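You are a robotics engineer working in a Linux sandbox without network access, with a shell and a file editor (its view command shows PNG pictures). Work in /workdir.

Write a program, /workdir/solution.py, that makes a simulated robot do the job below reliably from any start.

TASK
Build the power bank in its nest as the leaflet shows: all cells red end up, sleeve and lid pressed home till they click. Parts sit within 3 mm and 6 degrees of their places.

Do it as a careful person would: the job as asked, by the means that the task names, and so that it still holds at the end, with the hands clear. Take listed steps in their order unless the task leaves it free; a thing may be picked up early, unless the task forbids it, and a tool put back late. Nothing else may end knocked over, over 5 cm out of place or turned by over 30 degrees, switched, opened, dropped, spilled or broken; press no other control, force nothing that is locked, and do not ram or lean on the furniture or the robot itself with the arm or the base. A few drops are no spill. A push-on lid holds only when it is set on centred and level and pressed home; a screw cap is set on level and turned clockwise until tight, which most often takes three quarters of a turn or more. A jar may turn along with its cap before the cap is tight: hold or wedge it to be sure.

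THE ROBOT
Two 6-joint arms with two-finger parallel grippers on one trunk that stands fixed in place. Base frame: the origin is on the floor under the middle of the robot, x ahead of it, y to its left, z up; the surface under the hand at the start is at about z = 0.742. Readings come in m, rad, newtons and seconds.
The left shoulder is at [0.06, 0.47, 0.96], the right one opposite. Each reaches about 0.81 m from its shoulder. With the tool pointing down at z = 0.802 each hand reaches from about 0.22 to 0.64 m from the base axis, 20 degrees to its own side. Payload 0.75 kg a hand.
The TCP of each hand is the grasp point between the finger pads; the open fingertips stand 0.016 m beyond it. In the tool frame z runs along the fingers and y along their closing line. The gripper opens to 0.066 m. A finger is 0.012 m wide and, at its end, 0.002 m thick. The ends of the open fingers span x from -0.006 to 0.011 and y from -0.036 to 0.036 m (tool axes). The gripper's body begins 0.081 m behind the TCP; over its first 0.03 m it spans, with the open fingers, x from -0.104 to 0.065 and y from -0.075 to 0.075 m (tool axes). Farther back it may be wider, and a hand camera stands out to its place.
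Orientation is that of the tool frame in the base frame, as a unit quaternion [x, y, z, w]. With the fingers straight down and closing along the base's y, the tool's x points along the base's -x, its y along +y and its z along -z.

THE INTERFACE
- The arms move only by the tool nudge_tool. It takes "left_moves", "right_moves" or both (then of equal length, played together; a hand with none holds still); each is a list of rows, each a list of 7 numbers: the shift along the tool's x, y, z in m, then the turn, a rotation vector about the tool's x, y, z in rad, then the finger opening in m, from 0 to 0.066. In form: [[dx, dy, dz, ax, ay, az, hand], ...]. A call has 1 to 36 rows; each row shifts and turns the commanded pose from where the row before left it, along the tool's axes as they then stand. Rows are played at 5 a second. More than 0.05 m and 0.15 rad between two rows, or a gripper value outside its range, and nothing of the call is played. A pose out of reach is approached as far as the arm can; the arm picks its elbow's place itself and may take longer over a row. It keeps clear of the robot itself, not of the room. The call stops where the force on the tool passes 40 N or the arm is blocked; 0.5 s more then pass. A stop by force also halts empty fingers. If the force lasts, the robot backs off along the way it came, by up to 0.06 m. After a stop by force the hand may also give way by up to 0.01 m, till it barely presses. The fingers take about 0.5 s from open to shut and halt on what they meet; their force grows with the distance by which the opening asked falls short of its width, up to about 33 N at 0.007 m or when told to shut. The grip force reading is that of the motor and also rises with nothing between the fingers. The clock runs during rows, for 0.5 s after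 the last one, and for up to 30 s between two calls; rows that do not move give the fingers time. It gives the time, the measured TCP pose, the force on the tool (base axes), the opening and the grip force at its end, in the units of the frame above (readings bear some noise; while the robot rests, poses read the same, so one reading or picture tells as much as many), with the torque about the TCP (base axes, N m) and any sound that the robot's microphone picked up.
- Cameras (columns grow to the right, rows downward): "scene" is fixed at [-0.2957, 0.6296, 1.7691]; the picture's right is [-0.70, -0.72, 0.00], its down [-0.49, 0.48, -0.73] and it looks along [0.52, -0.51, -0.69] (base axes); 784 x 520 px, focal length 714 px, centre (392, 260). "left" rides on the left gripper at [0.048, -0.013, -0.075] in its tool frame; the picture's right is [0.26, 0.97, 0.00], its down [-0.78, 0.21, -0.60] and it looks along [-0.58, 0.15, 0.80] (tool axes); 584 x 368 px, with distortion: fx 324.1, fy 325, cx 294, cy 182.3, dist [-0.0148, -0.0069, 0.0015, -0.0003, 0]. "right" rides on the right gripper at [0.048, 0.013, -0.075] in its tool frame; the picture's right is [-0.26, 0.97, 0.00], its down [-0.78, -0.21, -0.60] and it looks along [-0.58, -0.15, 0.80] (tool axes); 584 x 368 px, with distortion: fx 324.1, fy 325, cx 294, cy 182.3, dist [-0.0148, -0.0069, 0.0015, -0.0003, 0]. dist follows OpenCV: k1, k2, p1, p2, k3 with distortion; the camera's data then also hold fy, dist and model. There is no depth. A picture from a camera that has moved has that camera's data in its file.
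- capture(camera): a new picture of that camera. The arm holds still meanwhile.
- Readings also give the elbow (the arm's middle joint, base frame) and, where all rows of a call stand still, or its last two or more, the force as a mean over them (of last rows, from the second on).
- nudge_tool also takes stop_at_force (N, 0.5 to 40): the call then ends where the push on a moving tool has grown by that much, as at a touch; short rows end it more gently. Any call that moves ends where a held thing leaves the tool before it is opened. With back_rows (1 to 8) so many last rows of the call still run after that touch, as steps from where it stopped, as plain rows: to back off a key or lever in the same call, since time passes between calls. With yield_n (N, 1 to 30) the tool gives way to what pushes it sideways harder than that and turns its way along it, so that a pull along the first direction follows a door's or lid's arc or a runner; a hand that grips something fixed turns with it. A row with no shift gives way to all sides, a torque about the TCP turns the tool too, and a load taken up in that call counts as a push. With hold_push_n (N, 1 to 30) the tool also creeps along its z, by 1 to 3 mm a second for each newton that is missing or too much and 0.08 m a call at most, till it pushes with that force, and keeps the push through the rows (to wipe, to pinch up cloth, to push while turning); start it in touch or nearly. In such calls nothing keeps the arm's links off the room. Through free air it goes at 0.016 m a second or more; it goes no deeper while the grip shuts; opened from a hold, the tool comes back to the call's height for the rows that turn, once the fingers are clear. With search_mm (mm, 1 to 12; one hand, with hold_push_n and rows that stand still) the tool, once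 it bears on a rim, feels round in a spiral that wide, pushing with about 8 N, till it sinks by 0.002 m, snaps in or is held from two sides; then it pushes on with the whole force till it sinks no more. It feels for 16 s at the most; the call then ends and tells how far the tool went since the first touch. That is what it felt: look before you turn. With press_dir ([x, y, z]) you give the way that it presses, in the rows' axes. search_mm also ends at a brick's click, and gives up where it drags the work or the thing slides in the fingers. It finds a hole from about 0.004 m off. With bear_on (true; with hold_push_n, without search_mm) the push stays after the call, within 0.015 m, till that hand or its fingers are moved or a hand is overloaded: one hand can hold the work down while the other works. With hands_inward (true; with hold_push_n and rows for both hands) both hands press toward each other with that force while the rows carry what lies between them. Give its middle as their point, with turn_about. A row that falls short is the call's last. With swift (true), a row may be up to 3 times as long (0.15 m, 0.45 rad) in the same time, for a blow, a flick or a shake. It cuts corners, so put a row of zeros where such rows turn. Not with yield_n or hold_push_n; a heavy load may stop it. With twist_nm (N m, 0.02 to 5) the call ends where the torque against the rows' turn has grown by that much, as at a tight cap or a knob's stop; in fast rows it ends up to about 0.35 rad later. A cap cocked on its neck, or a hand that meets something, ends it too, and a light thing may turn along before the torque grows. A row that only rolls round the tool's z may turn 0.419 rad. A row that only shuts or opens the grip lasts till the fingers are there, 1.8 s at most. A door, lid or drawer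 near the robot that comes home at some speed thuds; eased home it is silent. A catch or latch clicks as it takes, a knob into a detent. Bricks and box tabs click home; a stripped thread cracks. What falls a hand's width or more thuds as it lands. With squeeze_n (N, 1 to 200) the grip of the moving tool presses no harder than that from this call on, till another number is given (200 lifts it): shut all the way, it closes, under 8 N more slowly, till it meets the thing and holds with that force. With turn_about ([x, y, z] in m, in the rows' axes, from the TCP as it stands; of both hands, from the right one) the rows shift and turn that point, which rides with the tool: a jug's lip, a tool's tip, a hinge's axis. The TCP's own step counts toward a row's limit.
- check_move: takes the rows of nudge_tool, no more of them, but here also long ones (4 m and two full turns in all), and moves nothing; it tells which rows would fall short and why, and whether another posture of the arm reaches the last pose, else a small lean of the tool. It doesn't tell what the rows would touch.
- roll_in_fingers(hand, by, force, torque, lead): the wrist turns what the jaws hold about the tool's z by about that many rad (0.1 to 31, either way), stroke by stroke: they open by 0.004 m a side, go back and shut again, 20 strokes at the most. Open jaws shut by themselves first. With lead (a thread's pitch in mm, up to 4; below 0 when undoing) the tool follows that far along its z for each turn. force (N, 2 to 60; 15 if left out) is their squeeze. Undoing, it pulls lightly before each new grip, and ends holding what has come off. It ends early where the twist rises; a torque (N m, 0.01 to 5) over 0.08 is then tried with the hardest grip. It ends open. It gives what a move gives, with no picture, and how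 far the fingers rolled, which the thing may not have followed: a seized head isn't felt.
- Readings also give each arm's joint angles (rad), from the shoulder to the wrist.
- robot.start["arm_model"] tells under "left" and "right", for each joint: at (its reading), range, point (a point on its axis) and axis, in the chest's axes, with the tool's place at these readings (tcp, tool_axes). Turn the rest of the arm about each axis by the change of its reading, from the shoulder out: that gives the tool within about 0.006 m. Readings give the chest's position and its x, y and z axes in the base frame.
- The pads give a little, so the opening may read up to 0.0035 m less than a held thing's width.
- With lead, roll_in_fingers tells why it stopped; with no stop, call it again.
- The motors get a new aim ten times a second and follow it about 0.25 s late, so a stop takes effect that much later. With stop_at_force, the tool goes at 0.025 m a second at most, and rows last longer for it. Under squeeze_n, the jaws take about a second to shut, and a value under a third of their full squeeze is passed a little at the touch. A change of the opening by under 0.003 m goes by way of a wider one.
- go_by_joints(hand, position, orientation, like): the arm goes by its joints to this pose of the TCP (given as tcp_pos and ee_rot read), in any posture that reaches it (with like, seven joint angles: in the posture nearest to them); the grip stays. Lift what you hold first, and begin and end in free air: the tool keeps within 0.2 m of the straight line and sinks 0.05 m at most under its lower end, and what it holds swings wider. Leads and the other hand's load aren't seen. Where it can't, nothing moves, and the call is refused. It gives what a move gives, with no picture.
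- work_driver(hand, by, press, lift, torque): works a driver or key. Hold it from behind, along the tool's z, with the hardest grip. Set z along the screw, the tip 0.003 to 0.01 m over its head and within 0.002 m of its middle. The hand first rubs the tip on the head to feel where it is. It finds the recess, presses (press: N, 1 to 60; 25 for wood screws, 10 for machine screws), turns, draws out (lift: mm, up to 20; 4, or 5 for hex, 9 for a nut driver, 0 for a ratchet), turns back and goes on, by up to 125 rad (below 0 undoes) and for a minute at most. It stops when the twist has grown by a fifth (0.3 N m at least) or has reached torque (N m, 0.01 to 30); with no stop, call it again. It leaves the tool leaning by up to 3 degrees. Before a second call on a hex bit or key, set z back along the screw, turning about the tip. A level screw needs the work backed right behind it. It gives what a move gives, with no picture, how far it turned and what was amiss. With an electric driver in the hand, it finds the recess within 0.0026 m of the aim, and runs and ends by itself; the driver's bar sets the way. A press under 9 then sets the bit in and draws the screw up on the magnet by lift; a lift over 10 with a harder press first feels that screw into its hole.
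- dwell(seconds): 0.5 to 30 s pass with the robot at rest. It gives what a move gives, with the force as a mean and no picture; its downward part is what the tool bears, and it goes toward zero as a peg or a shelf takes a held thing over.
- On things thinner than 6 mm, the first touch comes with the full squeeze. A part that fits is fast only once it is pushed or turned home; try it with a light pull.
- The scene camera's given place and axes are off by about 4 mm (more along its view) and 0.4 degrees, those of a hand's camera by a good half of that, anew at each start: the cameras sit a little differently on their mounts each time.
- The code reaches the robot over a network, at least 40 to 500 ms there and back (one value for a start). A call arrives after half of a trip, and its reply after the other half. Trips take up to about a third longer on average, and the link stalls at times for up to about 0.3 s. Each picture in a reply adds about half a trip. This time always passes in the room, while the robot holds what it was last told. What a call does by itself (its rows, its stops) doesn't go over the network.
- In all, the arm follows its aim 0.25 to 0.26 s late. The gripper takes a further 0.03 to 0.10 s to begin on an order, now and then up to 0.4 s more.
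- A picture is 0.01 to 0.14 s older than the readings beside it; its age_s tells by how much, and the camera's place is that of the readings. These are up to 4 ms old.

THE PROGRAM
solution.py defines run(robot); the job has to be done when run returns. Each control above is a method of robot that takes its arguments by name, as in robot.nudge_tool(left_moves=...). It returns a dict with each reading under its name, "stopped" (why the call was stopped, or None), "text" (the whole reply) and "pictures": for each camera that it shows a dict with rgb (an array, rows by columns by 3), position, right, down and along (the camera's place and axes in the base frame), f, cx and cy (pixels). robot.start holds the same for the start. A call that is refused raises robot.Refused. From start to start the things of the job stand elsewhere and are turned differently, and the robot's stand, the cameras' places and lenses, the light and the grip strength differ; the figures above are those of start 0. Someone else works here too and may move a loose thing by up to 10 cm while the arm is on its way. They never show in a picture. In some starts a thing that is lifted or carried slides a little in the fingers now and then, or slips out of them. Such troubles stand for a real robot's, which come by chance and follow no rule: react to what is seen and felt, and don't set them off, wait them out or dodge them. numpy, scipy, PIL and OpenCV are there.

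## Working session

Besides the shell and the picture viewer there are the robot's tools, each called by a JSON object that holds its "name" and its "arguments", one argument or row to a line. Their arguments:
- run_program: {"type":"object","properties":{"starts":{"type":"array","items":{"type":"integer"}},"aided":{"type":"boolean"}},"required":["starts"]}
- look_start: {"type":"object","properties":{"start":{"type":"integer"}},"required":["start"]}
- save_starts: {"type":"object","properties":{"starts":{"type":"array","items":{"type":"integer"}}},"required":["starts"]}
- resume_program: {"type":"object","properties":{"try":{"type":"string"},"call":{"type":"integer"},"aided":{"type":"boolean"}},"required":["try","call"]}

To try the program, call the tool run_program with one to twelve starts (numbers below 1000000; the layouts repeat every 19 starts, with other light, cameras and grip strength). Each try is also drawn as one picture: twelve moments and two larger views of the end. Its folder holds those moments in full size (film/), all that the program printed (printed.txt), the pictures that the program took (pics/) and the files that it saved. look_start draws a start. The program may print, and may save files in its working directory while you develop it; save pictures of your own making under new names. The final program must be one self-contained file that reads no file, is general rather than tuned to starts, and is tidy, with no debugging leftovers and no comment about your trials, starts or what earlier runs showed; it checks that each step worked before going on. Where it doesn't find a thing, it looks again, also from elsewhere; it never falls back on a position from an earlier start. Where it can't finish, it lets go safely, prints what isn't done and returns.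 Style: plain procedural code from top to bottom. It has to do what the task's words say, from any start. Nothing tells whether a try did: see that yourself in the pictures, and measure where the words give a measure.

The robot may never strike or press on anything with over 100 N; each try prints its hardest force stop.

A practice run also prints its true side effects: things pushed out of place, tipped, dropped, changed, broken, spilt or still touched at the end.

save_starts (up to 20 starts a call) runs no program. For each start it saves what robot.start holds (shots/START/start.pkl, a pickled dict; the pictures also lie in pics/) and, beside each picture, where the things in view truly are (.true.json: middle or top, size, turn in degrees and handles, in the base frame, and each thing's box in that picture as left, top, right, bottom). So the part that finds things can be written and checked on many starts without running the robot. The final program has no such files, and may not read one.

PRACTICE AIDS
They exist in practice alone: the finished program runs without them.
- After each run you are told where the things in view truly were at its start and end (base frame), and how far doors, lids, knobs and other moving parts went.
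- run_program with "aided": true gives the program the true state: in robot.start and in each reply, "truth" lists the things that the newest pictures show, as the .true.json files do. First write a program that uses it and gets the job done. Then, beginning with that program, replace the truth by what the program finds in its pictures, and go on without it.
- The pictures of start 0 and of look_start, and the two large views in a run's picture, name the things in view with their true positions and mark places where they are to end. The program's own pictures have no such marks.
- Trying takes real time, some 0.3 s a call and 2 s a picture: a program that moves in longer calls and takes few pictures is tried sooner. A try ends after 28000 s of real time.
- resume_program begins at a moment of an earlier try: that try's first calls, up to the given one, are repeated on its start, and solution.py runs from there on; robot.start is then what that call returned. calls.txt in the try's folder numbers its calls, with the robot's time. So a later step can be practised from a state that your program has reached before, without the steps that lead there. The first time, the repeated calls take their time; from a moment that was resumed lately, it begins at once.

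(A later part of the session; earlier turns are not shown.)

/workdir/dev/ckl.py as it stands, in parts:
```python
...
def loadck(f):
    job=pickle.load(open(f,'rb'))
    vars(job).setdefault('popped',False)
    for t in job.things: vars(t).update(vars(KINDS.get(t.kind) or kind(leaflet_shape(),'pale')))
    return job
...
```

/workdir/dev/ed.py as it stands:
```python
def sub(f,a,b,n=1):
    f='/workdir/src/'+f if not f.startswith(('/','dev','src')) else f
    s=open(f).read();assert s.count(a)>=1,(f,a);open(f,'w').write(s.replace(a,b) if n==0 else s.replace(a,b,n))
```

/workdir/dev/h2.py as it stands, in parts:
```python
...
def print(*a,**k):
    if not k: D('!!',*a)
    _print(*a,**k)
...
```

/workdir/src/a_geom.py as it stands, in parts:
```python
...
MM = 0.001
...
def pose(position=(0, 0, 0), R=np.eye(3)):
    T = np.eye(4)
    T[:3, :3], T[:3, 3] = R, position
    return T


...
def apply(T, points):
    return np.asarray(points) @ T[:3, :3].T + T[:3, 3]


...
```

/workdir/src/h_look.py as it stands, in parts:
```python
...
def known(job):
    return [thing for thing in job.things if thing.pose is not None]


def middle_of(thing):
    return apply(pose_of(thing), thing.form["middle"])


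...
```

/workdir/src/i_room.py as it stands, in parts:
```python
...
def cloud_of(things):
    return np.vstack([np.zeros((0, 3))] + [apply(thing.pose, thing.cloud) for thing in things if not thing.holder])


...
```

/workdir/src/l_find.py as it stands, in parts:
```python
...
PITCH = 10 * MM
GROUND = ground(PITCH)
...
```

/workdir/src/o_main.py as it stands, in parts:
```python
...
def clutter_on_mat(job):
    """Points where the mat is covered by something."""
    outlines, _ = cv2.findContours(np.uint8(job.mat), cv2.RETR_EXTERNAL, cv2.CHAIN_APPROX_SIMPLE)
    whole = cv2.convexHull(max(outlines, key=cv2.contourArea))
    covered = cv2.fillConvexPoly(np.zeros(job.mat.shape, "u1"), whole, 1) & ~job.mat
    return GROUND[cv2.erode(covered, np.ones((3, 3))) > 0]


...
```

```bash
cd /workdir; ls; wc -l src/*; cat /tmp/t2.py; cat dev/ckl.py
```

```text
bak
dev
pics
runs
shots
solution.py
src
start0
v
    87 src/a_geom.py
   150 src/b_shape.py
   185 src/c_parts.py
    68 src/d_kin.py
   196 src/e_vision.py
   127 src/f_belief.py
   136 src/g_motion.py
    50 src/h_look.py
   138 src/i_room.py
   161 src/j_plan.py
   336 src/l_find.py
   185 src/m_search.py
   279 src/n_handle.py
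   386 src/o_main.py
  2484 total
import sys;sys.path.insert(0,'/workdir/dev')
from ckl import *
job=loadck('/workdir/runs/060_start103/ck_0174.pkl');t=job.named['green'];job.setbacks=1
T0=t.pose;print(np.round(np.array(way_out(job,t))*1e3))
around=np.vstack([cloud_of(o for o in known(job) if o is not t),clutter_on_mat(job)])
for d in ((0,0),(0,-25),(0,-100),(-15,-100),(-25,-100),(-35,-100),(-25,-75)):
    t.pose=moved(T0,np.r_[d,0]*MM);end=middle_of(t)
    f=np.linalg.norm(around[:,:2]-end[:2],axis=1)-0.7*np.minimum(around[:,2]-TABLE,.09)
    l=way_for(job,t,True);print(d,'funnel %.0f'%(f.min()*1e3),np.round(around[f.argmin()],3),l and round(l.cost,1))
import sys;sys.path.insert(0,'/workdir/dev')
from lib import *
import time
def loadck(f):
    job=pickle.load(open(f,'rb'))
    vars(job).setdefault('popped',False)
    for t in job.things: vars(t).update(vars(KINDS.get(t.kind) or kind(leaflet_shape(),'pale')))
    return job
def why(job,t,top=8):
    grips,gc=grips_of(t);spins=spins_of(t);cloud=cloud_of(o for o in known(job) if o is not t)
    for arm in job.arms.values():
        tools=(t.pose@spins@grips[:,None]).reshape(-1,4,4);pc=posture_cost(arm,tools);pa=posture_cost(arm,raised(tools,HOVER))
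        ok=np.flatnonzero(np.isfinite(pc+pa));print(arm.hand,'reachable',len(ok),'of',len(tools),'(without hover)',np.isfinite(pc).sum())
        rows=[]
        for i in ok:
            tool=tools[i];op=opening_for(t,4*MM);jaws=jaws_shape(round(op/MM));q=motor_angles(arm,tool)
            r=(room_to_fixtures(arm,q,op),lowest_of([(jaws,tool)])-TABLE+2*MM,distance_to(HAND,tool,np.r_[cloud,apply(t.pose,t.cloud)])-3*MM,distance_to(jaws,tool,cloud))
            rows.append((min(r),i,r))
        for m,i,r in sorted(rows,reverse=True)[:top]:
            tool=tools[i];near=min((o for o in known(job) if o is not t),key=lambda o:min(distance_to(f,tool,cloud_of([o])) for f in (HAND,jaws_shape(round(op/MM)))))
            print('  ',np.round(np.array(r)*1e3,1),'cost %.1f'%pc[i],'z',np.round(tool[:3,2],2),'x',np.round(tool[:3,0],2),'tip',np.round(apply(inv(t.pose)@tool,TIP)*1e3),near.name)
```

```bash
cd /workdir; cat src/o_main.py
```

```text
# ----------------------------------------------------------------------------
# The job.
# ----------------------------------------------------------------------------

ORDER = ("cap", "green", "cage", *["cell"] * 6, "blue", "red", "button", "sleeve", "lid")
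LATCHING = ("sleeve", "lid")
MOST_LEGS = 24
TIP_OVERS = ((0.55, 2), (0.72, 2), (0.72, 15), (0.82, 28), (0.85, 42))  # share of the steepest lean, and drop in mm
SEATS = {  # what a part sits on and where; over that, the heights of the first touch and of letting go; in mm
    "cap": ("nest", (0, 0, 0.2), 3.5, (0,)),
    "green": ("cap", (0, 0, 7.8), 5.2, (6.5, 8, 9.5, 11, 13)),
    "cage": ("cap", (0, 0, 9.4), 3.6, (0,)),
    "cell": ("cage", (0, 0, 0.9), 35, (10, 14, 18, 22, 26)),
    "blue": ("cage", (0, 0, 67.4), 13, (2.5,)),
    "red": ("cage", (0, 0, 74.1), 5.4, (1.8,)),
    "button": ("red", (*SWITCH, 3.65), 3.7, (1.2,)),
    "sleeve": ("cap", (0, 0, 7), 85, (2,)),
    "lid": ("sleeve", (0, 0, 75.4), 7, (2.5,)),
}


def begin(robot):
    """The records of both arms and of all things. Each camera's mount is trued up on its own fingers."""
    names = [name for kind in KINDS for name in ([f"cell {k + 1}" for k in range(6)] if kind == "cell" else [kind])]
    job = Record(robot=robot, reply=robot.start, arms={}, things=[], clicks=0, pops=0, setbacks=0, faced=[], hints=[], followed=[],
                 dice=np.random.default_rng(0),
                 spread=block_diag(ARM_SPREAD, ARM_SPREAD, np.zeros((6 * len(names) + 6,) * 2)),
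                 mat=np.zeros(GROUND.shape[:2], bool), unseen=np.ones(GROUND.shape[:2]))
    for k, name in enumerate(names + ["leaflet"]):
        sort = name.split()[0]
        job.things.append(Record(name=name, kind=sort, pose=None, holder=None, built=False, fallen=False, slot=48 + 6 * k,
                                 **vars(KINDS.get(sort) or kind(leaflet_shape(), "pale"))))
    job.named = {thing.name: thing for thing in job.things}
    for k, hand in enumerate(HANDS):
        joints = joints_read(robot.start, hand)
        mount = inv(tool_at(hand, joints)) @ view_of(robot.start["pictures"][hand]).stated
        job.arms[hand] = Record(hand=hand, slot=24 * k, joints=joints, zeros=np.zeros(6), mount=mount,
                                stated_mount=mount, base=np.eye(4), wobble=np.zeros(6), aim=joints,
                                aim_known=False, opening=WIDE_OPEN, gap=robot.start[hand + "_opening"],
                                fence=WORK_AREA[1, 0], sticks=False, drag=0)
    for arm in job.arms.values():
        view = take_view(job, arm)
        track(job, view, Record(form=view.jaws, pose=np.eye(4), holder=arm, slot=None, fair=0.6, good=0.6), [])
        arm.tint = finger_tint(view)
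    return job


def seats_for(job, sort):
    base, (x, y, z), entry, lifts = SEATS[sort]
    offsets = [pose(np.array([*xy, z]) * MM) for xy in (POCKETS if sort == "cell" else [(x, y)])]
    taken = [thing.pose[:3, 3] for thing in job.things if thing.built and thing.kind == sort]
    return [site(job.named[base], offset, entry * MM, lift * MM, lift / 8) for offset in offsets for lift in lifts
            if all(size((job.named[base].pose @ offset)[:3, 3] - other) > 10 * MM for other in taken)]


def seat_under(job, thing):
    """The free seat that a part is in or right over, if there is one."""
    seats = seats_for(job, thing.kind) if job.named[SEATS[thing.kind][0]].pose is not None else []
    return min((place for place in seats if size(miss_of_place(thing, place)[:2]) < 12 * MM),
               key=lambda place: size(miss_of_place(thing, place)[:2]), default=None)


def room_on_mat(job, thing, points):
    """How far points are from the edge of the bare mat, and from all things but this one."""
    def indices(points):
        return np.moveaxis(points[..., :2] - GROUND[0, 0, :2], -1, 0) / PITCH

    free = np.uint8(job.mat)
    taken = np.round(indices(cloud_of(other for other in known(job) if other is not thing))).astype(int)
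    free[tuple(np.clip(taken.T, 0, np.array(free.shape) - 1).T)] = 0
    room = cv2.distanceTransform(np.pad(free, 1), cv2.DIST_L2, 5)[1:-1, 1:-1] * PITCH
    return map_coordinates(room, indices(points), order=1)


def spots_for(job, thing, R=np.eye(3), count=12, drop=0.0, cost=0.0):
    """Places on the bare mat, away from the nest, where a thing that is turned by R can be set down or dropped."""
    stance = resting(thing.form, R)
    half = np.abs(apply(stance, thing.form["corners"]))[:, :2].max(axis=0)
    if drop:
        half = np.maximum(half, thing.form["high"][:2]) + 4 * MM + 0.2 * drop
    footprint = np.array(list(itertools.product(*np.linspace(-half, half, 5).T, [0])))
    points, yaws = GROUND[job.mat], np.arange(0, 360 / (thing.folds if R[2, 2] == 1 else 1), 30) * DEG
    spots = np.c_[np.repeat(points[:, :2], len(yaws), axis=0), np.tile(yaws, len(points))]
    room = room_on_mat(job, thing, laid_out(spots, footprint)).min(axis=1).reshape(-1, len(yaws))
    away = np.linalg.norm(points - job.named["nest"].pose[:3, 3], axis=1, keepdims=True) - size(half)
    costs = 3 * np.maximum(1 - room / (45 * MM), 0) + 3 * np.maximum(1 - away / 0.14, 0)
    scores = (room > 14 * MM) * (away > 70 * MM) * (away < 0.39) / (1 + costs + 5 * np.abs(points[:, 1:2]))
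    return [site(None, level(points[k], yaws[i]) @ stance, drop, drop, cost + costs[k, i])
            for k in best_apart(points * (1, 1, 0), scores.mean(axis=1), 45 * MM, count) for i in np.flatnonzero(scores[k])]


def tip_overs(job, thing):
    """Places where a part that has fallen over is let go leaning, so that it falls upright."""
    axis, half = ((1, 0, 0), thing.width / 2) if on_its_side(thing) else ((0, 1, 0), thing.form["high"][0])
    steepest = np.array(axis) * np.arctan2(half, thing.height / 2)
    return [place for rank, (share, drop) in enumerate(TIP_OVERS) for side in (SIDES if thing.folds == 1 else (1,))
            for place in spots_for(job, thing, turn(side * share * steepest), 4, drop * MM, 2 + 2 * rank)]


def on_nest(job, thing):
    local = apply(inv(job.named["nest"].pose) @ pose_of(thing), thing.cloud)
    return (np.abs(local[:, :2]) < (52 * MM, 45 * MM)).all(axis=1).any()


def way_for(job, thing, to_seat, obstacles=None):
    """The next leg toward a thing's seat, or else toward a spot where it stands upright and out of the way."""
    upright, lying = spots_for(job, thing), []
    if is_lying(thing) and thing.kind == "cell":
        lying = spots_for(job, thing, LYING[:3, :3])
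    elif is_lying(thing):
        to_seat, upright = False, upright + tip_overs(job, thing)
        angles = (90, -90) if thing.height > 5 * MM else (180,)
        lying = [place for angle in angles for place in spots_for(job, thing, about_y(angle * DEG), 6)]
    goals, spots = (seats_for(job, thing.kind), upright + lying) if to_seat else (upright, lying)
    if not goals or width_of(thing) > WIDE_OPEN - 6 * MM:
        return None
    best = None
    for rank, lean in enumerate([np.eye(4), *leans_for(thing)]):
        if not best or best.cost > RELAY_COST * (1 + rank + is_lying(thing)):
            leg = plan(job, thing, goals, spots, obstacles or known(job), lean)
            if leg:
                leg.cost += RELAY_COST * (min(rank, 0.5) if is_lying(thing) else rank)
            best = cheapest([best, leg])
    return best and Record(**vars(best), thing=thing, to_seat=to_seat)


def hindrance(job, leg):
    """The loose thing that is most in the way of the hand on this leg."""
    def room(other):
        jaws, cloud = jaws_shape(round(opening_for(leg.thing) / MM)), cloud_of([other])
        return min(distance_to(form, T, cloud) for form in (HAND, jaws) for T in (leg.thing.pose @ leg.grip, leg.tool))

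    return min((other for other in loose_things(job) if other is not leg.thing), key=room, default=None)


def cheapest(legs):
    return min(filter(None, legs), key=lambda leg: leg.cost, default=None)


def next_leg(job, sort):
    """What to move next so that a thing of this sort gets built in."""
    for thing in known(job):
        if thing.holder:
            to_seat = thing.kind == sort and job.setbacks % 2 == 0
            return way_for(job, thing, to_seat) or way_for(job, thing, False)
    loose = loose_things(job)
    astray = [thing for thing in loose if is_lying(thing) or on_nest(job, thing)]
    leg = cheapest(way_for(job, thing, thing.kind == sort) for thing in astray)
    if leg:
        return leg
    wanted = [thing for thing in loose if thing.kind == sort]
    leg = cheapest(way_for(job, thing, True) for thing in wanted)
    if not leg or leg.cost > 2 * RELAY_COST:
        fixed = [thing for thing in known(job) if thing.built or not thing.width]
        free = cheapest(way_for(job, thing, True, fixed) for thing in wanted)
        if free and (not leg or leg.cost > free.cost + RELAY_COST):
            return way_for(job, hindrance(job, free), False) or leg
    return leg


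def sits_in(thing, T, place):
    """Whether a thing at T is down in its seat."""
    local = inv(pose_at(place)) @ T
    height, tilt = {"cell": (5, 6), "button": (2, 7), "lid": (3.2, 3)}.get(thing.kind, (2, 2.5))
    middle = apply(local, thing.form["middle"]) - thing.form["middle"]
    return size(middle[:2]) < 2.5 * MM and middle[2] < height * MM and tilt_of(local) < tilt * DEG


def inspect(job, arm, thing, place):
    """Makes sure that a thing sits in its seat: it has to fit the picture there about as well as
    anywhere near. If in doubt, it is looked at from a second and a third side."""
    snug = free_axes(thing, pose_at(place), (0.6, 0.6, 0.3), 0.3, 0.8)
    for _ in range(3):
        view = look(job, arm, [*landmarks(job, place), thing])
        blinds, free_fit = blinds_for(job, view, thing), view.fits[thing.name]
        if thing.kind == "cell" and confirmed(view, thing) and red_end_seen(view, thing.pose, blinds) == False:
            turn_ends(job, thing)
            raise Trouble("the cell is the wrong way up")
        fits = (free_fit, locate(view, thing.form, pose_at(place), 2 * snug, blinds))
        if thing.built or confirmed(view, thing) and any(
                fit.support > free_fit.support - 0.04 and sits_in(thing, fit.pose, place) for fit in filter(None, fits)):
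            believe_on(job, thing, place.base, place.offset, snug)
            track(job, view, thing, blinds)
            thing.built, thing.seat = True, place
            return
        doubt(job, thing, free_axes(thing, thing.pose, 1.5, 2, 2))
        arm = face(job, middle_of(thing) + thing.form["middle"][2] * UP, 0.17 + thing.form["radius"], thing) or arm
    raise Trouble(f"the {thing.kind} does not sit in its place")


def carry(job, leg):
    thing, arm = leg.thing, leg.arm
    if not thing.holder:
        pick_up(job, arm, thing, leg.grip)
        leg = way_for(job, thing, leg.to_seat) or leg
    clicks = job.clicks
    try:
        put_down(job, arm, thing, leg.place, leg.spin)
        if leg.place.base and thing.kind == "sleeve":
            press_home(job, arm, clicks, PUSHES[-1])
            if job.clicks == clicks and miss_of_place(thing, leg.place)[2] < -3 * MM:
                raise Trouble("the sleeve does not go down")
    except Trouble:
        if not (job.clicks > clicks and seat_under(job, thing) and grips(arm, thing)):
            raise
    let_go(job, arm, thing, leg.place)
    thing.built, thing.seat = job.clicks > clicks, leg.place
    if leg.place.base:
        inspect(job, arm, thing, leg.place)
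    elif leg.place.lift:
        lose(job, thing)
    elif not confirmed(take_stock(job, arm), thing):
        raise Trouble(f"the {thing.kind} does not stand where it was put")


def settle(job, sort, clicked):
    """Sees to a part that has come to lie in its seat, or has caught on its rim; tells whether there is one."""
    for thing in loose_things(job):
        place = thing.kind == sort and not is_lying(thing) and seat_under(job, thing)
        if place and sits_in(thing, thing.pose, place) and (clicked or sort not in LATCHING):
            arm = face(job, middle_of(thing) + thing.form["middle"][2] * UP, 0.17 + thing.form["radius"], thing)
        elif place and sort == "green":
            way = miss_of_place(thing, place) + 15 * MM * thing.pose[:3, 2]
            arm = slide(job, thing, [unit(way * (1, 1, 0)) * (size(miss_of_place(thing, place)[:2]) + 5 * MM)])
            doubt(job, place.base, spread_of((1, 1, 0.1), (0.1, 0.1, 1)))
            believe_on(job, thing, place.base, place.offset, spread_of(2.5, (3, 3, 2)))
        else:
            continue
        if arm:
            inspect(job, arm, thing, place)
            return True
    return False


def clutter_on_mat(job):
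    """Points where the mat is covered by something."""
    outlines, _ = cv2.findContours(np.uint8(job.mat), cv2.RETR_EXTERNAL, cv2.CHAIN_APPROX_SIMPLE)
    whole = cv2.convexHull(max(outlines, key=cv2.contourArea))
    covered = cv2.fillConvexPoly(np.zeros(job.mat.shape, "u1"), whole, 1) & ~job.mat
    return GROUND[cv2.erode(covered, np.ones((3, 3))) > 0]


def way_out(job, thing):
    """Shifts, along two lines at most, that take a thing past what is round it to where the
    hand, which widens like a funnel, has more room and an easy reach."""
    body, middle = apply(thing.pose, thing.form["corners"]), middle_of(thing)
    clouds = [cloud_of([other]) for other in known(job) if other is not thing] + [clutter_on_mat(job)]
    clouds = [cloud[np.linalg.norm(cloud - middle, axis=1) < 0.25] for cloud in clouds]
    sides, around = ConvexHull(body[:, :2]).equations, some_of(np.vstack(clouds), 2000)
    outside = [cloud[cloud[:, 2] < body[:, 2].max() + 3 * MM, :2] @ sides[:, :2].T + sides[:, 2] for cloud in clouds]

    @lru_cache(None)
    def rooms(x, y):
        return np.array([(part - sides[:, :2] @ (x, y)).max(axis=1).min(initial=0) for part in outside if len(part)])

    def gain(way):
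        end = middle + sum(way)
        funnel = np.linalg.norm(around[:, :2] - end[:2], axis=1) - 0.7 * np.minimum(around[:, 2] - TABLE, 0.09)
        return funnel.min(initial=thing.width / 2 + 25 * MM) - 0.5 * max(abs(end[0] - 0.4) - 0.1, 0) - 2 * MM * len(way)

    steps = [25 * MM * about_z(heading * DEG)[:, 0] for heading in range(0, 360, 15)]
    ways = [[first] * m + [second] * n for first in steps for second in steps for m in range(5) for n in (1, 2)]
    for way in sorted(ways, key=lambda way: job.dice.normal(-gain(way), 0.3 * MM * job.setbacks)):
        if all((rooms(x, y) > rooms(0, 0) - 3 * MM).all() for x, y, _ in np.cumsum(np.repeat(way, 3, 0) / 3, 0)):
            return way
    raise Trouble(f"the {thing.kind} is hemmed in")


def work_loose(job, sort):
    """Where no way is found for a part, it is in turn looked at anew, and drawn to a better place."""
    for thing in [thing for thing in loose_things(job) if thing.kind == sort][:1]:
        if job.setbacks % 2:
            slide(job, thing, way_out(job, thing))
            thing.fallen = True
            lose(job, thing)
        else:
            unsettle(job, thing)


def get_ready(job):
    """Notices a thing that has left the fingers, and takes the hands out from among the things."""
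    for arm in job.arms.values():
        thing = load_of(job, arm)
        if thing and not grips(arm, thing):
            thing.fallen, place = True, seat_under(job, thing)
            if place:
                believe_on(job, thing, place.base, raised(place.offset, 3 * MM), free_axes(thing, pose_at(place), 2, 3, 2))
                unsettle(job, thing)
            else:
                lose(job, thing)
        get_clear(job, arm)


def make_fast(job):
    """Presses on lid and sleeve, as far as they are on, till each is held by its catch; tells whether they are.
    Pressing the lid may pop the sleeve's catch open, so the sleeve comes last."""
    presses = [(press, job.named[sort]) for press, sort in ((press_lid, "lid"), (press_sleeve, "sleeve"))
               if job.named[sort].built]
    for most, (press, thing) in itertools.product((11, 14, 17), presses):
        if job.clicks - job.pops < len(presses):
            try:
                get_ready(job)
                press(job, thing, most)
            except Trouble as trouble:
                print(f"Setback: {trouble}.")
    return job.clicks - job.pops >= len(presses)


def build_in(job, sort):
    """Gets one more thing of this sort into its seat; tells whether that worked."""
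    done, clicks, stuck, job.setbacks = sum(thing.built for thing in job.things), job.clicks, 0, 0
    for _ in range(MOST_LEGS):
        leg = None
        try:
            get_ready(job)
            at_hand = any(thing.kind == sort and not thing.built for thing in known(job))
            search(job, 8 if at_hand and job.named["nest"].pose is not None else 30)
            if job.named["nest"].pose is None:
                return False
            if job.setbacks % 4 == 3 or not settle(job, sort, job.clicks > clicks):
                leg = next_leg(job, sort)
                stuck = 0 if leg else stuck + 1
                if not leg:
                    work_loose(job, sort)
                    raise Trouble(f"no way is found to take the {sort} to its place")
                carry(job, leg)
        except Trouble as trouble:
            print(f"Setback: {trouble}.")
            job.setbacks += 1
            for thing in loose_things(job):
                if thing is leg.thing if leg else thing.kind == sort and seat_under(job, thing):
                    unsettle(job, thing)
        if sum(thing.built for thing in job.things) > done:
            if make_fast(job) or job.clicks > clicks:
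                return True
            job.named[sort].built = False
            unsettle(job, job.named[sort])
        if stuck > 5:
            break
    return False


def stands_in_nest(job):
    """Whether the bank, judged by its lid, has stayed in its place under the pressing."""
    lid = job.named["lid"]
    for _ in range(3):
        with contextlib.suppress(Trouble):
            arm = face(job, middle_of(lid), 0.25, lid)
            if arm and confirmed(look(job, arm, [job.named["nest"], lid]), lid):
                local = inv(job.named["nest"].pose) @ lid.pose
                if size(local[:2, 3]) < 3 * MM and size(local[:3, 0] - (1, 0, 0)) + tilt_of(local) < 6 * DEG:
                    return True
    return False


def finish(job):
    """Sets down whatever is still held, and takes both hands away."""
    for arm in job.arms.values():
        for _ in range(3):
            with contextlib.suppress(Trouble):
                get_ready(job)
                leg = load_of(job, arm) and way_for(job, load_of(job, arm), False)
                if leg:
                    carry(job, leg)
                park(job, arm)


def build(job):
    """Builds the parts in, one after the other; tells what is not done."""
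    left = list(ORDER[sum(thing.built for thing in job.things):])
    while left and build_in(job, left[0]):
        left.pop(0)
    if not left and job.clicks - job.pops < len(LATCHING):
        left.append("a catch has not clicked")
    if not left and not stands_in_nest(job):
        left.append("the bank does not stand true in its nest")
    return left


def run(robot):
    job = begin(robot)
    survey(job)
    search(job)
    left = build(job)
    finish(job)
    print(f"Not done: {', '.join(left)}." if left else "The power bank is built; sleeve and lid have clicked.")
```

```bash
cd /workdir; cat src/n_handle.py; cat dev/mk.sh
```

```text
# ----------------------------------------------------------------------------
# Handling: picking up, lowering into a place, letting go.
# ----------------------------------------------------------------------------

SQUEEZE = 32
LIGHT_PUSH = 4 * MM
PUSHES = (1, 1.5, 2, 3.5, 5, 6, 7, 8, 9, 10, 11, 12.5, 14, 15.5, 17)
FEEL_ROUND = np.array([(0, 0, 0), (0, 0, 0), (1, 0, 0), (-1, 0, 0), (0, 1, 0), (0, -1, 0)]) * 1.2 * MM


def lower(job, arm, miss_of, until, entry=-np.inf, within=0.9 * MM):
    """Lowers the tool till it is `until` above its goal or is held up, steering by the miss that
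    `miss_of` tells. Above the height `entry` it is in free air, and goes no lower till the
    level miss is small enough for the height that is left. Gives the height that it has got to."""
    height, stuck, waits = -miss_of()[2], 0, 0
    for _ in range(80):
        miss = miss_of()
        sunk, height = height + miss[2], -miss[2]
        free = height > entry
        if free and sunk > MM:
            arm.drag = np.clip(bearing(arm), 0, 8 * MM)
        pressed = bearing(arm) - arm.drag
        stuck = stuck + 1 if pressed > 0.6 * LIGHT_PUSH and sunk < 0.4 * MM else 0
        to_go = height - (max(entry, until) if height > entry - 2 * MM else until)
        wait = free and waits < 14 and size(miss[:2]) > within + np.clip(0.2 * (to_go - 3 * MM), 0, 2.5 * MM)
        if stuck > 3 or height < until + 0.5 * MM and not wait:
            break
        sink = min(np.clip(0.5 * to_go, 2.5 * MM, 8 * MM), height - until + 0.5 * MM) * (not wait)
        steer(job, arm, miss, max(min(sink, LIGHT_PUSH * (1 + free) - pressed), -MM), free)
        waits += wait
    return -miss_of()[2]


def come_down_to(job, arm, tool):
    follow(job, arm, [motor_angles(arm, tool)], stride=15 * MM)


def grips(arm, thing):
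    return abs(arm.gap - width_of(thing) + MM) < 3 * MM


def check_table(job, arm, thing, close=False):
    """Makes sure that whatever shows in the picture has stayed where it was. From `close` by, the thing has to show."""
    expected = [(other, other.pose) for other in known(job) if other is thing or other.kind in KINDS and is_sure(other)]
    view = take_stock(job, arm)
    fit = view.fits.get(thing.name)
    missed = not thing.built and not confirmed(view, thing) and (close or fit and fit.shown > 0.6)
    for other, T in expected:
        gone = other.pose is None or other is thing and missed
        if gone or size(step_between(T, other.pose) / np.repeat([20 * MM, 20 * DEG], 3)) > 1:
            raise Trouble(f"the {other.kind} is not where it was")


def grasp(job, arm, thing, grip):
    def miss():
        return apply(thing.pose @ grip, TIP) - apply(tool_pose(arm), TIP)

    clear = max(apply(thing.pose, thing.form["corners"])[:, 2].max() - apply(thing.pose @ grip, TIP)[2], 0)
    arm.opening = WIDE_OPEN
    travel(job, arm, raised(thing.pose @ grip, clear + HOVER))
    doubt(job, thing, free_axes(thing, thing.pose, (3, 3, 0.5), 0.3, 3))
    check_table(job, arm, thing)
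    come_down_to(job, arm, raised(thing.pose @ grip, clear + 28 * MM))
    come_down_to(job, arm, raised(thing.pose @ grip, clear + 14 * MM))
    check_table(job, arm, thing, close=True)
    arm.opening = opening_for(thing)
    by_touch = apply(thing.pose @ grip, TIP)[2] < MAT + 2 * MM and is_thin(thing)
    height = lower(job, arm, miss, *((-3 * MM, 2 * MM) if by_touch else (0,)), within=1.2 * MM)
    for other in [job.named["stand"], *loose_things(job)]:
        if other.pose is not None and other is not thing and size(middle_of(other) - middle_of(thing)) < 0.2:
            doubt(job, other, free_axes(other, other.pose, (1.2, 1.2, 0.1), 0.2, 1))
    if height > (3.5 if by_touch else 2) * MM:
        raise Trouble(f"the fingers do not get round the {thing.kind}")
    set_opening(job, arm, 0, squeeze_n=SQUEEZE)
    if not grips(arm, thing):
        set_opening(job, arm, max(opening_for(thing), arm.gap + 6 * MM))
        raise Trouble(f"the {thing.kind} is not in the fingers")
    take_hold(job, arm, thing)


def pick_up(job, arm, thing, grip):
    grasp(job, arm, thing, grip)
    rise(job, arm, HOVER)
    get_clear(job, arm)
    check_load(job, arm, thing)


def take_hold(job, arm, thing):
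    """The jaws centre the thing and square it to their closing line; the rest stays as it was seen."""
    middle = pose(UP * thing.height / 2)
    held = inv(tool_pose(arm)) @ thing.pose @ middle
    axis = held[:3, 2 if thing.folds == ROUND or on_its_side(thing) else 1]
    held = moved(held, np.r_[0, -held[1, 3], 0, np.cross(axis, unit(axis * ((1, 0, 1) if thing.folds == ROUND else (0, 1, 0))))])
    held, thing.lay = held @ inv(middle), is_lying(thing)
    believe(job, thing, held, spread_of((0, 0.3, 0), (0.4, 0, 0.4)) + slide_in_jaws(held, 1, 1.5), arm)


def slide_in_jaws(held, shift, angle):
    """The covariance of a slide along the pads, and of a swing about the line between them."""
    X = carried_to(TIP, held[:3, 3])
    return X @ spread_of((shift, 0.05, shift), (0.05, angle, 0.05)) @ X.T


def allow_for_swing(job, view, thing):
    """Starts a held thing's estimate anew if the picture shows it clearly slid or swung in the fingers."""
    def fit_at(swing, shift, angle):
        held = pose(TIP, about_y(swing * DEG)) @ pose(-TIP) @ thing.pose
        spread = axes @ slide_in_jaws(held, shift, angle) @ axes.T + spread_of(0.4, 0.4)
        return locate(view, thing.form, tool @ held, spread, blinds, 2)

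    tool, blinds = tool_pose(view.arm), blinds_for(job, view, thing)
    axes = np.kron(np.eye(2), tool[:3, :3])
    steady = fit_at(0, 0.8, 1.5)
    swung = max(filter(None, (fit_at(swing, 2.5, 2.5) for swing in (0, -5, 5, -10, 10, -16, 16))),
                key=lambda fit: fit.evidence, default=None)
    if swung and swung.support > thing.fair and (not steady or swung.evidence > steady.evidence + 12):
        held = inv(tool) @ swung.pose
        believe(job, thing, held, spread_of(0.3, 0.4) + slide_in_jaws(held, 1, 1.5), view.arm)


def check_load(job, arm, thing, others=()):
    """Sees how the thing now sits in the fingers; tells whether the picture showed that."""
    if not grips(arm, thing):
        raise Trouble(f"the {thing.kind} is no longer in the fingers")
    for shift, angle, leeway in ((0.5, 1, 0), (2, 3, 0.12)):
        view = look(job, arm, others)
        allow_for_swing(job, view, thing)
        doubt(job, thing, slide_in_jaws(thing.pose, shift, angle))
        fit = track(job, view, thing, blinds_for(job, view, thing), leeway)
        if fit and fit.counts:
            return True
    return False


def landmarks(job, place):
    nest = job.named["nest"]
    return [nest] + [place.base] * (place.base is not nest) if place.base else []


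def miss_of_place(thing, place):
    return pose_at(place)[:3, 3] - pose_of(thing)[:3, 3]


def put_down(job, arm, thing, place, spin):
    """Lowers the held thing into a place. Where it meets the rim, it is lifted and tried a little aside."""
    def tool_goal():
        return pose_at(place) @ spin @ inv(thing.pose)

    def miss():
        return miss_of_place(thing, place) + aside

    around, clicks = landmarks(job, place), job.clicks
    seated = max(place.lift + MM, 2 * MM) if place.base else place.lift + 6 * MM
    for base in around[1:]:
        doubt(job, base, spread_of((0.3, 0.3, 0.1), (0.1, 0.1, 0.3)))
    travel(job, arm, raised(tool_goal(), place.entry + HOVER))
    check_load(job, arm, thing, around)
    come_down_to(job, arm, raised(tool_goal(), place.entry + 30 * MM))
    for aside in FEEL_ROUND:
        come_down_to(job, arm, raised(tool_goal(), place.entry + 17 * MM))
        if not check_load(job, arm, thing, around) and place.base:
            raise Trouble(f"the {thing.kind} does not show in the fingers")
        if place.base:
            lower(job, arm, miss, max(place.entry + 6 * MM, place.lift + 3 * MM), within=1.5 * MM)
            look(job, arm, [thing, *around])
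        height = lower(job, arm, miss, place.lift or -MM, place.entry, 0.9 * MM if place.base else 5 * MM)
        if place.lift > place.entry:
            look(job, arm, [thing, *around])
            height = lower(job, arm, miss, place.lift, place.entry, 0.4 * MM)
        if height < max(seated, place.entry - 4 * MM) or job.clicks > clicks:
            return
        seated = min(seated, height - 0.8 * MM)
        rise(job, arm, 28 * MM)
    raise Trouble(f"the {thing.kind} does not go into its place")


def press_home(job, arm, clicks, most):
    """Pushes harder and harder till there have been more than `clicks` clicks, or up to the force `most`.
    It goes no further than it must, because an overloaded catch pops open again."""
    anchor = arm.joints
    for force in PUSHES:
        if job.clicks == clicks and force <= most:
            bear_down(job, arm, anchor, force)


def let_go(job, arm, thing, place):
    """Eases the grip, then opens as wide as there is room, with the arm slack so that it does not spring aside."""
    if not place.lift or thing.built:
        slacken(job, arm)
    tool, cloud = tool_pose(arm), cloud_of(known(job))
    openings = [opening_for(thing, margin * MM) for margin in (8 if place.base else 30, 6, 4.5, 3.2, 1.5)]
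    rooms = [distance_to(jaws_shape(round(opening / MM)), tool, cloud, 2 * MM) for opening in openings]
    spread = free_axes(thing, pose_at(place), 2.5, 3, 2)
    if place.base:
        believe_on(job, thing, place.base, place.offset, spread)
    else:
        believe(job, thing, raised(pose_of(thing), place.offset[2, 3] - pose_of(thing)[2, 3]), spread)
    send(job, arm, np.zeros((2, 6)), squeeze_n=3)
    set_opening(job, arm, openings[-1])
    opening = openings[np.argmax(np.array(rooms) >= min(1.5 * MM, rooms[-1]))]
    if opening > arm.opening + 3 * MM:
        set_opening(job, arm, opening)
    rise(job, arm, HOVER)
    set_opening(job, arm, WIDE_OPEN)


def way_to_point(job, thing, top, way, slants, rolls):
    """The best arm and tool pose, of those with these angles, for the shut fingertips to touch the point
    `top` of a thing and to go on by the offsets `way`."""
    turns = [about_z(heading * DEG) @ about_y(np.pi - slant * DEG) @ about_z(roll * DEG)
             for heading in range(0, 360, 10) for slant in slants for roll in rolls]
    tools = np.array([pose(apply(thing.pose, top) - R @ TIP, R) for R in turns])
    options = [(cost, arm, tool) for arm in job.arms.values() for cost, tool in zip(
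        posture_cost(arm, pose(way[-1]) @ tools) + posture_cost(arm, raised(tools, HOVER)), tools)]
    cloud, best, least = cloud_of(other for other in known(job) if other is not thing), None, np.inf
    for cost, arm, tool in sorted(options, key=lambda option: option[0]):
        for offset in way:
            if cost < least:
                cost += crowding(arm, thing, moved(thing.pose, offset), moved(tool, offset + 3 * MM * UP), 0, cloud)
        best, least = ((arm, tool), cost) if cost < least else (best, least)
    return best


def point_at(job, thing, top, way=np.zeros((1, 3))):
    """Takes the shut fingertips to just over the point `top` of a thing; gives the arm."""
    found = (way_to_point(job, thing, top, way, range(0, 31, 15), (0, 180))
             or way_to_point(job, thing, top, way, range(20, 71, 10), range(0, 360, 30)))
    if not found:
        raise Trouble(f"the fingers cannot get at the {thing.kind}")
    arm, tool = found
    arm.opening = WIDE_OPEN
    travel(job, arm, raised(tool, HOVER))
    check_table(job, arm, thing)
    arm.opening = 0
    come_down_to(job, arm, raised(pose(apply(thing.pose, top) - tool[:3, :3] @ TIP, tool[:3, :3]), 18 * MM))
    lower(job, arm, lambda: apply(thing.pose, top) - apply(tool_pose(arm), TIP), 3.5 * MM, 3.5 * MM, 1.5 * MM)
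    return arm


def lift_off(job, arm):
    """The shoulder alone takes the fingertips off what they bear on, so that they do not drag it."""
    slacken(job, arm)
    follow(job, arm, [arm.joints - np.eye(6)[1] * 0.012], stride=6 * MM)
    rise(job, arm, HOVER)
    set_opening(job, arm, WIDE_OPEN)


def slide(job, thing, shifts):
    """Drags a thing with the fingertips, which press on it anew before each of the shifts; gives the arm."""
    points, way = apply(thing.pose, thing.cloud) - middle_of(thing), np.cumsum([np.zeros(3), *shifts], axis=0)
    top = thing.cloud[np.argmax(points[:, 2] - np.linalg.norm(points[:, :2], axis=1))]
    arm = point_at(job, thing, top, way)
    for offset, shift in zip(way, shifts):
        lower(job, arm, lambda: apply(thing.pose, top) + offset - apply(tool_pose(arm), TIP), -12 * MM, np.inf)
        shift_aim(job, arm, shift, stride=3 * MM)
    lift_off(job, arm)
    return arm


def press_lid(job, lid, most):
    """Presses on the lid between its openings. Held in the jaws, it would jerk the sleeve off its catch."""
    clicks = job.clicks
    arm = point_at(job, lid, np.array([0, 3 * MM, lid.height]))
    try:
        press_home(job, arm, clicks, most)
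    finally:
        lift_off(job, arm)


def press_sleeve(job, sleeve, most):
    """Grips the sleeve where it stands and presses it down; a push on the lid does not make its catch take."""
    leg, clicks = plan(job, sleeve, [sleeve.seat], [], known(job), np.eye(4)), job.clicks
    if not leg:
        raise Trouble("the fingers cannot get at the sleeve")
    grasp(job, leg.arm, sleeve, leg.grip)
    try:
        press_home(job, leg.arm, clicks, most)
    finally:
        let_go(job, leg.arm, sleeve, sleeve.seat)
#!/bin/bash
cd /workdir; cat src/*.py "$@" > solution.py; python -m pyflakes solution.py 2>/dev/null; python -c "import ast;ast.parse(open('solution.py').read())"
```

```bash
cd /workdir; dev/mk.sh dev/h2.py; cat > /tmp/t3.py <<'E'
import sys;sys.path.insert(0,'/workdir/dev')
from ckl import *
job=loadck('/workdir/runs/060_start103/ck_0174.pkl');thing=job.named['green'];job.setbacks=1
body, middle = apply(thing.pose, thing.form["corners"]), middle_of(thing)
print(middle, job.named['nest'].pose[:3,3], job.named['leaflet'].pose[:3,3])
names=[o.name for o in known(job) if o is not thing]+['clutter']
clouds = [cloud_of([other]) for other in known(job) if other is not thing] + [clutter_on_mat(job)]
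clouds = [cloud[np.linalg.norm(cloud - middle, axis=1) < 0.25] for cloud in clouds]
sides = ConvexHull(body[:, :2]).equations
outside = [cloud[cloud[:, 2] < body[:, 2].max() + 3 * MM, :2] @ sides[:, :2].T + sides[:, 2] for cloud in clouds]
def rooms(x,y): return {n:round((part - sides[:, :2] @ (x, y)).max(axis=1).min()*1e3) for n,part in zip(names,outside) if len(part)}
for d in [(0,-k) for k in range(0,110,10)]+[(-10,-100),(-25,-100),(-25,-75)]: print(d,{k:v for k,v in rooms(*np.array(d)*MM).items() if v<15})
im=np.zeros((700,700,3),'u1')
def px(p): return np.int32(np.round(np.c_[350-(p[:,1]-middle[1])*1400,350-(p[:,0]-middle[0])*1400]))
for p in px(GROUND[job.mat]): cv2.circle(im,tuple(p),1,(60,60,60),-1)
for n,c in zip(names,clouds):
    for p,z in zip(px(c),c[:,2]): cv2.circle(im,tuple(p),1,(0,0,255) if n=='clutter' else (255,255,0) if z<body[:,2].max()+3*MM else (90,90,0),-1)
for p in px(apply(thing.pose,thing.cloud)): cv2.circle(im,tuple(p),1,(0,255,0),-1)
cv2.imwrite('/workdir/v/a.png',im)
E
python /tmp/t3.py
```

```text
[ 0.52 -0.04  0.74] [ 0.46 -0.01  0.75] [ 0.63 -0.01  0.74]
(0, 0) {'nest': 0, 'leaflet': -15}
(0, -10) {'nest': 0, 'leaflet': -15, 'clutter': 14}
(0, -20) {'nest': 0, 'leaflet': -15, 'clutter': 4}
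(0, -30) {'nest': 1, 'leaflet': -15, 'clutter': -6}
(0, -40) {'nest': 1, 'leaflet': -16, 'clutter': -8}
(0, -50) {'nest': 4, 'leaflet': -16, 'clutter': -8}
(0, -60) {'nest': 11, 'leaflet': -16, 'clutter': -8}
(0, -70) {'leaflet': -16, 'clutter': -8}
(0, -80) {'leaflet': -16, 'clutter': -8}
(0, -90) {'leaflet': -16, 'clutter': -8}
(0, -100) {'leaflet': -16, 'clutter': -8}
(-10, -100) {'leaflet': -6, 'clutter': 2}
(-25, -100) {'leaflet': 9, 'clutter': 7}
(-25, -75) {'nest': 10, 'leaflet': 9, 'clutter': 7}
```

View /workdir/v/a.png

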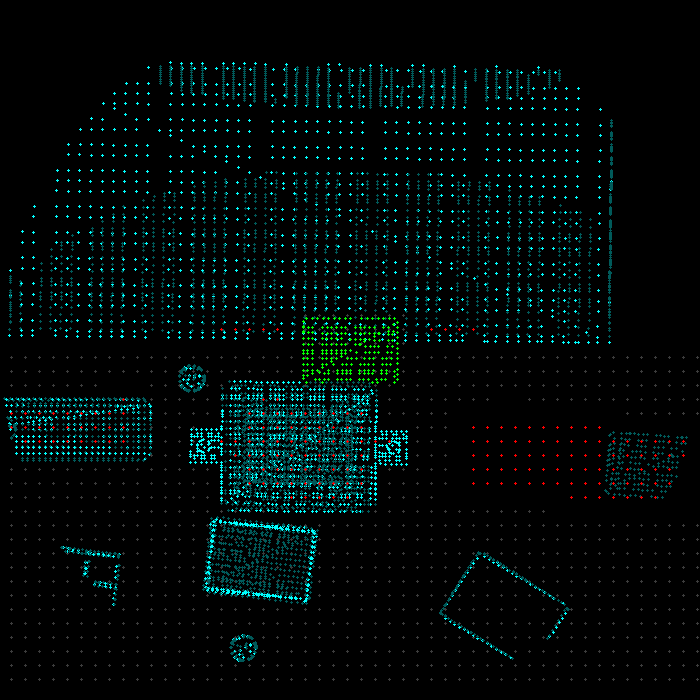

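```bash
cd /workdir; grep -n "import" src/a_geom.py; cat dev/ed.py; python - <<'E'
import sys;sys.path.insert(0,'/workdir/dev')
from ed import sub
sub('src/o_main.py','''    """Points where the mat is covered by something."""''','''    """Points where the mat is covered by something that is not known."""''')
sub('src/o_main.py','''    return GROUND[cv2.erode(covered, np.ones((3, 3))) > 0]
''','''    points = GROUND[cv2.erode(covered, np.ones((3, 3))) > 0]
    return points[cKDTree(cloud_of(known(job))[:, :2]).query(points[:, :2])[0] > PITCH]
''')
E
dev/mk.sh dev/h2.py; python /tmp/t2.py; cat dev/ck.py; cat runs/060_start103/printed.txt | head -30
```

```text
1:import contextlib
2:import itertools
3:from functools import lru_cache
4:from types import SimpleNamespace as Record
6:import cv2
7:import numpy as np
8:from scipy.linalg import block_diag
9:from scipy.ndimage import map_coordinates
10:from scipy.spatial import ConvexHull
11:from scipy.spatial.transform import Rotation
def sub(f,a,b,n=1):
    f='/workdir/src/'+f if not f.startswith(('/','dev','src')) else f
    s=open(f).read();assert s.count(a)>=1,(f,a);open(f,'w').write(s.replace(a,b) if n==0 else s.replace(a,b,n))
import sys,glob,base64,zlib,os
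f=sorted(glob.glob(f'/workdir/runs/{sys.argv[1]}*/ck_*{sys.argv[2]}*.pkl'))[-1];n=int(os.path.basename(f)[3:7])
open('/workdir/dev/state.py','w').write(f'STATE={base64.b85encode(zlib.compress(open(f,"rb").read()))!r}\nSTATE_N={n}\n');print(f,n)
Setback: the right arm did not get there (stopped in row 9 (right hand): the held thing left the tool; the commanded pose is now the measured one).
Setback: no way is found to take the green to its place.
Setback: no way is found to take the green to its place.
Setback: no way is found to take the green to its place.
Setback: no way is found to take the green to its place.
Setback: no way is found to take the green to its place.
Setback: no way is found to take the green to its place.
Not done: green, cage, cell, cell, cell, cell, cell, cell, blue, red, button, sleeve, lid.
cap green <thud> slide slide slide | calls 248 views 49 cpu 91 MB 281Traceback (most recent call last):
  File "/tmp/t2.py", line 4, in <module>
    T0=t.pose;print(np.round(np.array(way_out(job,t))*1e3))
                                      ~~~~~~~^^^^^^^
  File "/workdir/src/o_main.py", line 248, in way_out
    clouds = [cloud_of([other]) for other in known(job) if other is not thing] + [clutter_on_mat(job)]
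                                                                                  ~~~~~~~~~~~~~~^^^^^
  File "/workdir/src/o_main.py", line 241, in clutter_on_mat
    return points[cKDTree(cloud_of(known(job))[:, :2]).query(points[:, :2])[0] > PITCH]
                  ^^^^^^^
NameError: name 'cKDTree' is not defined
```

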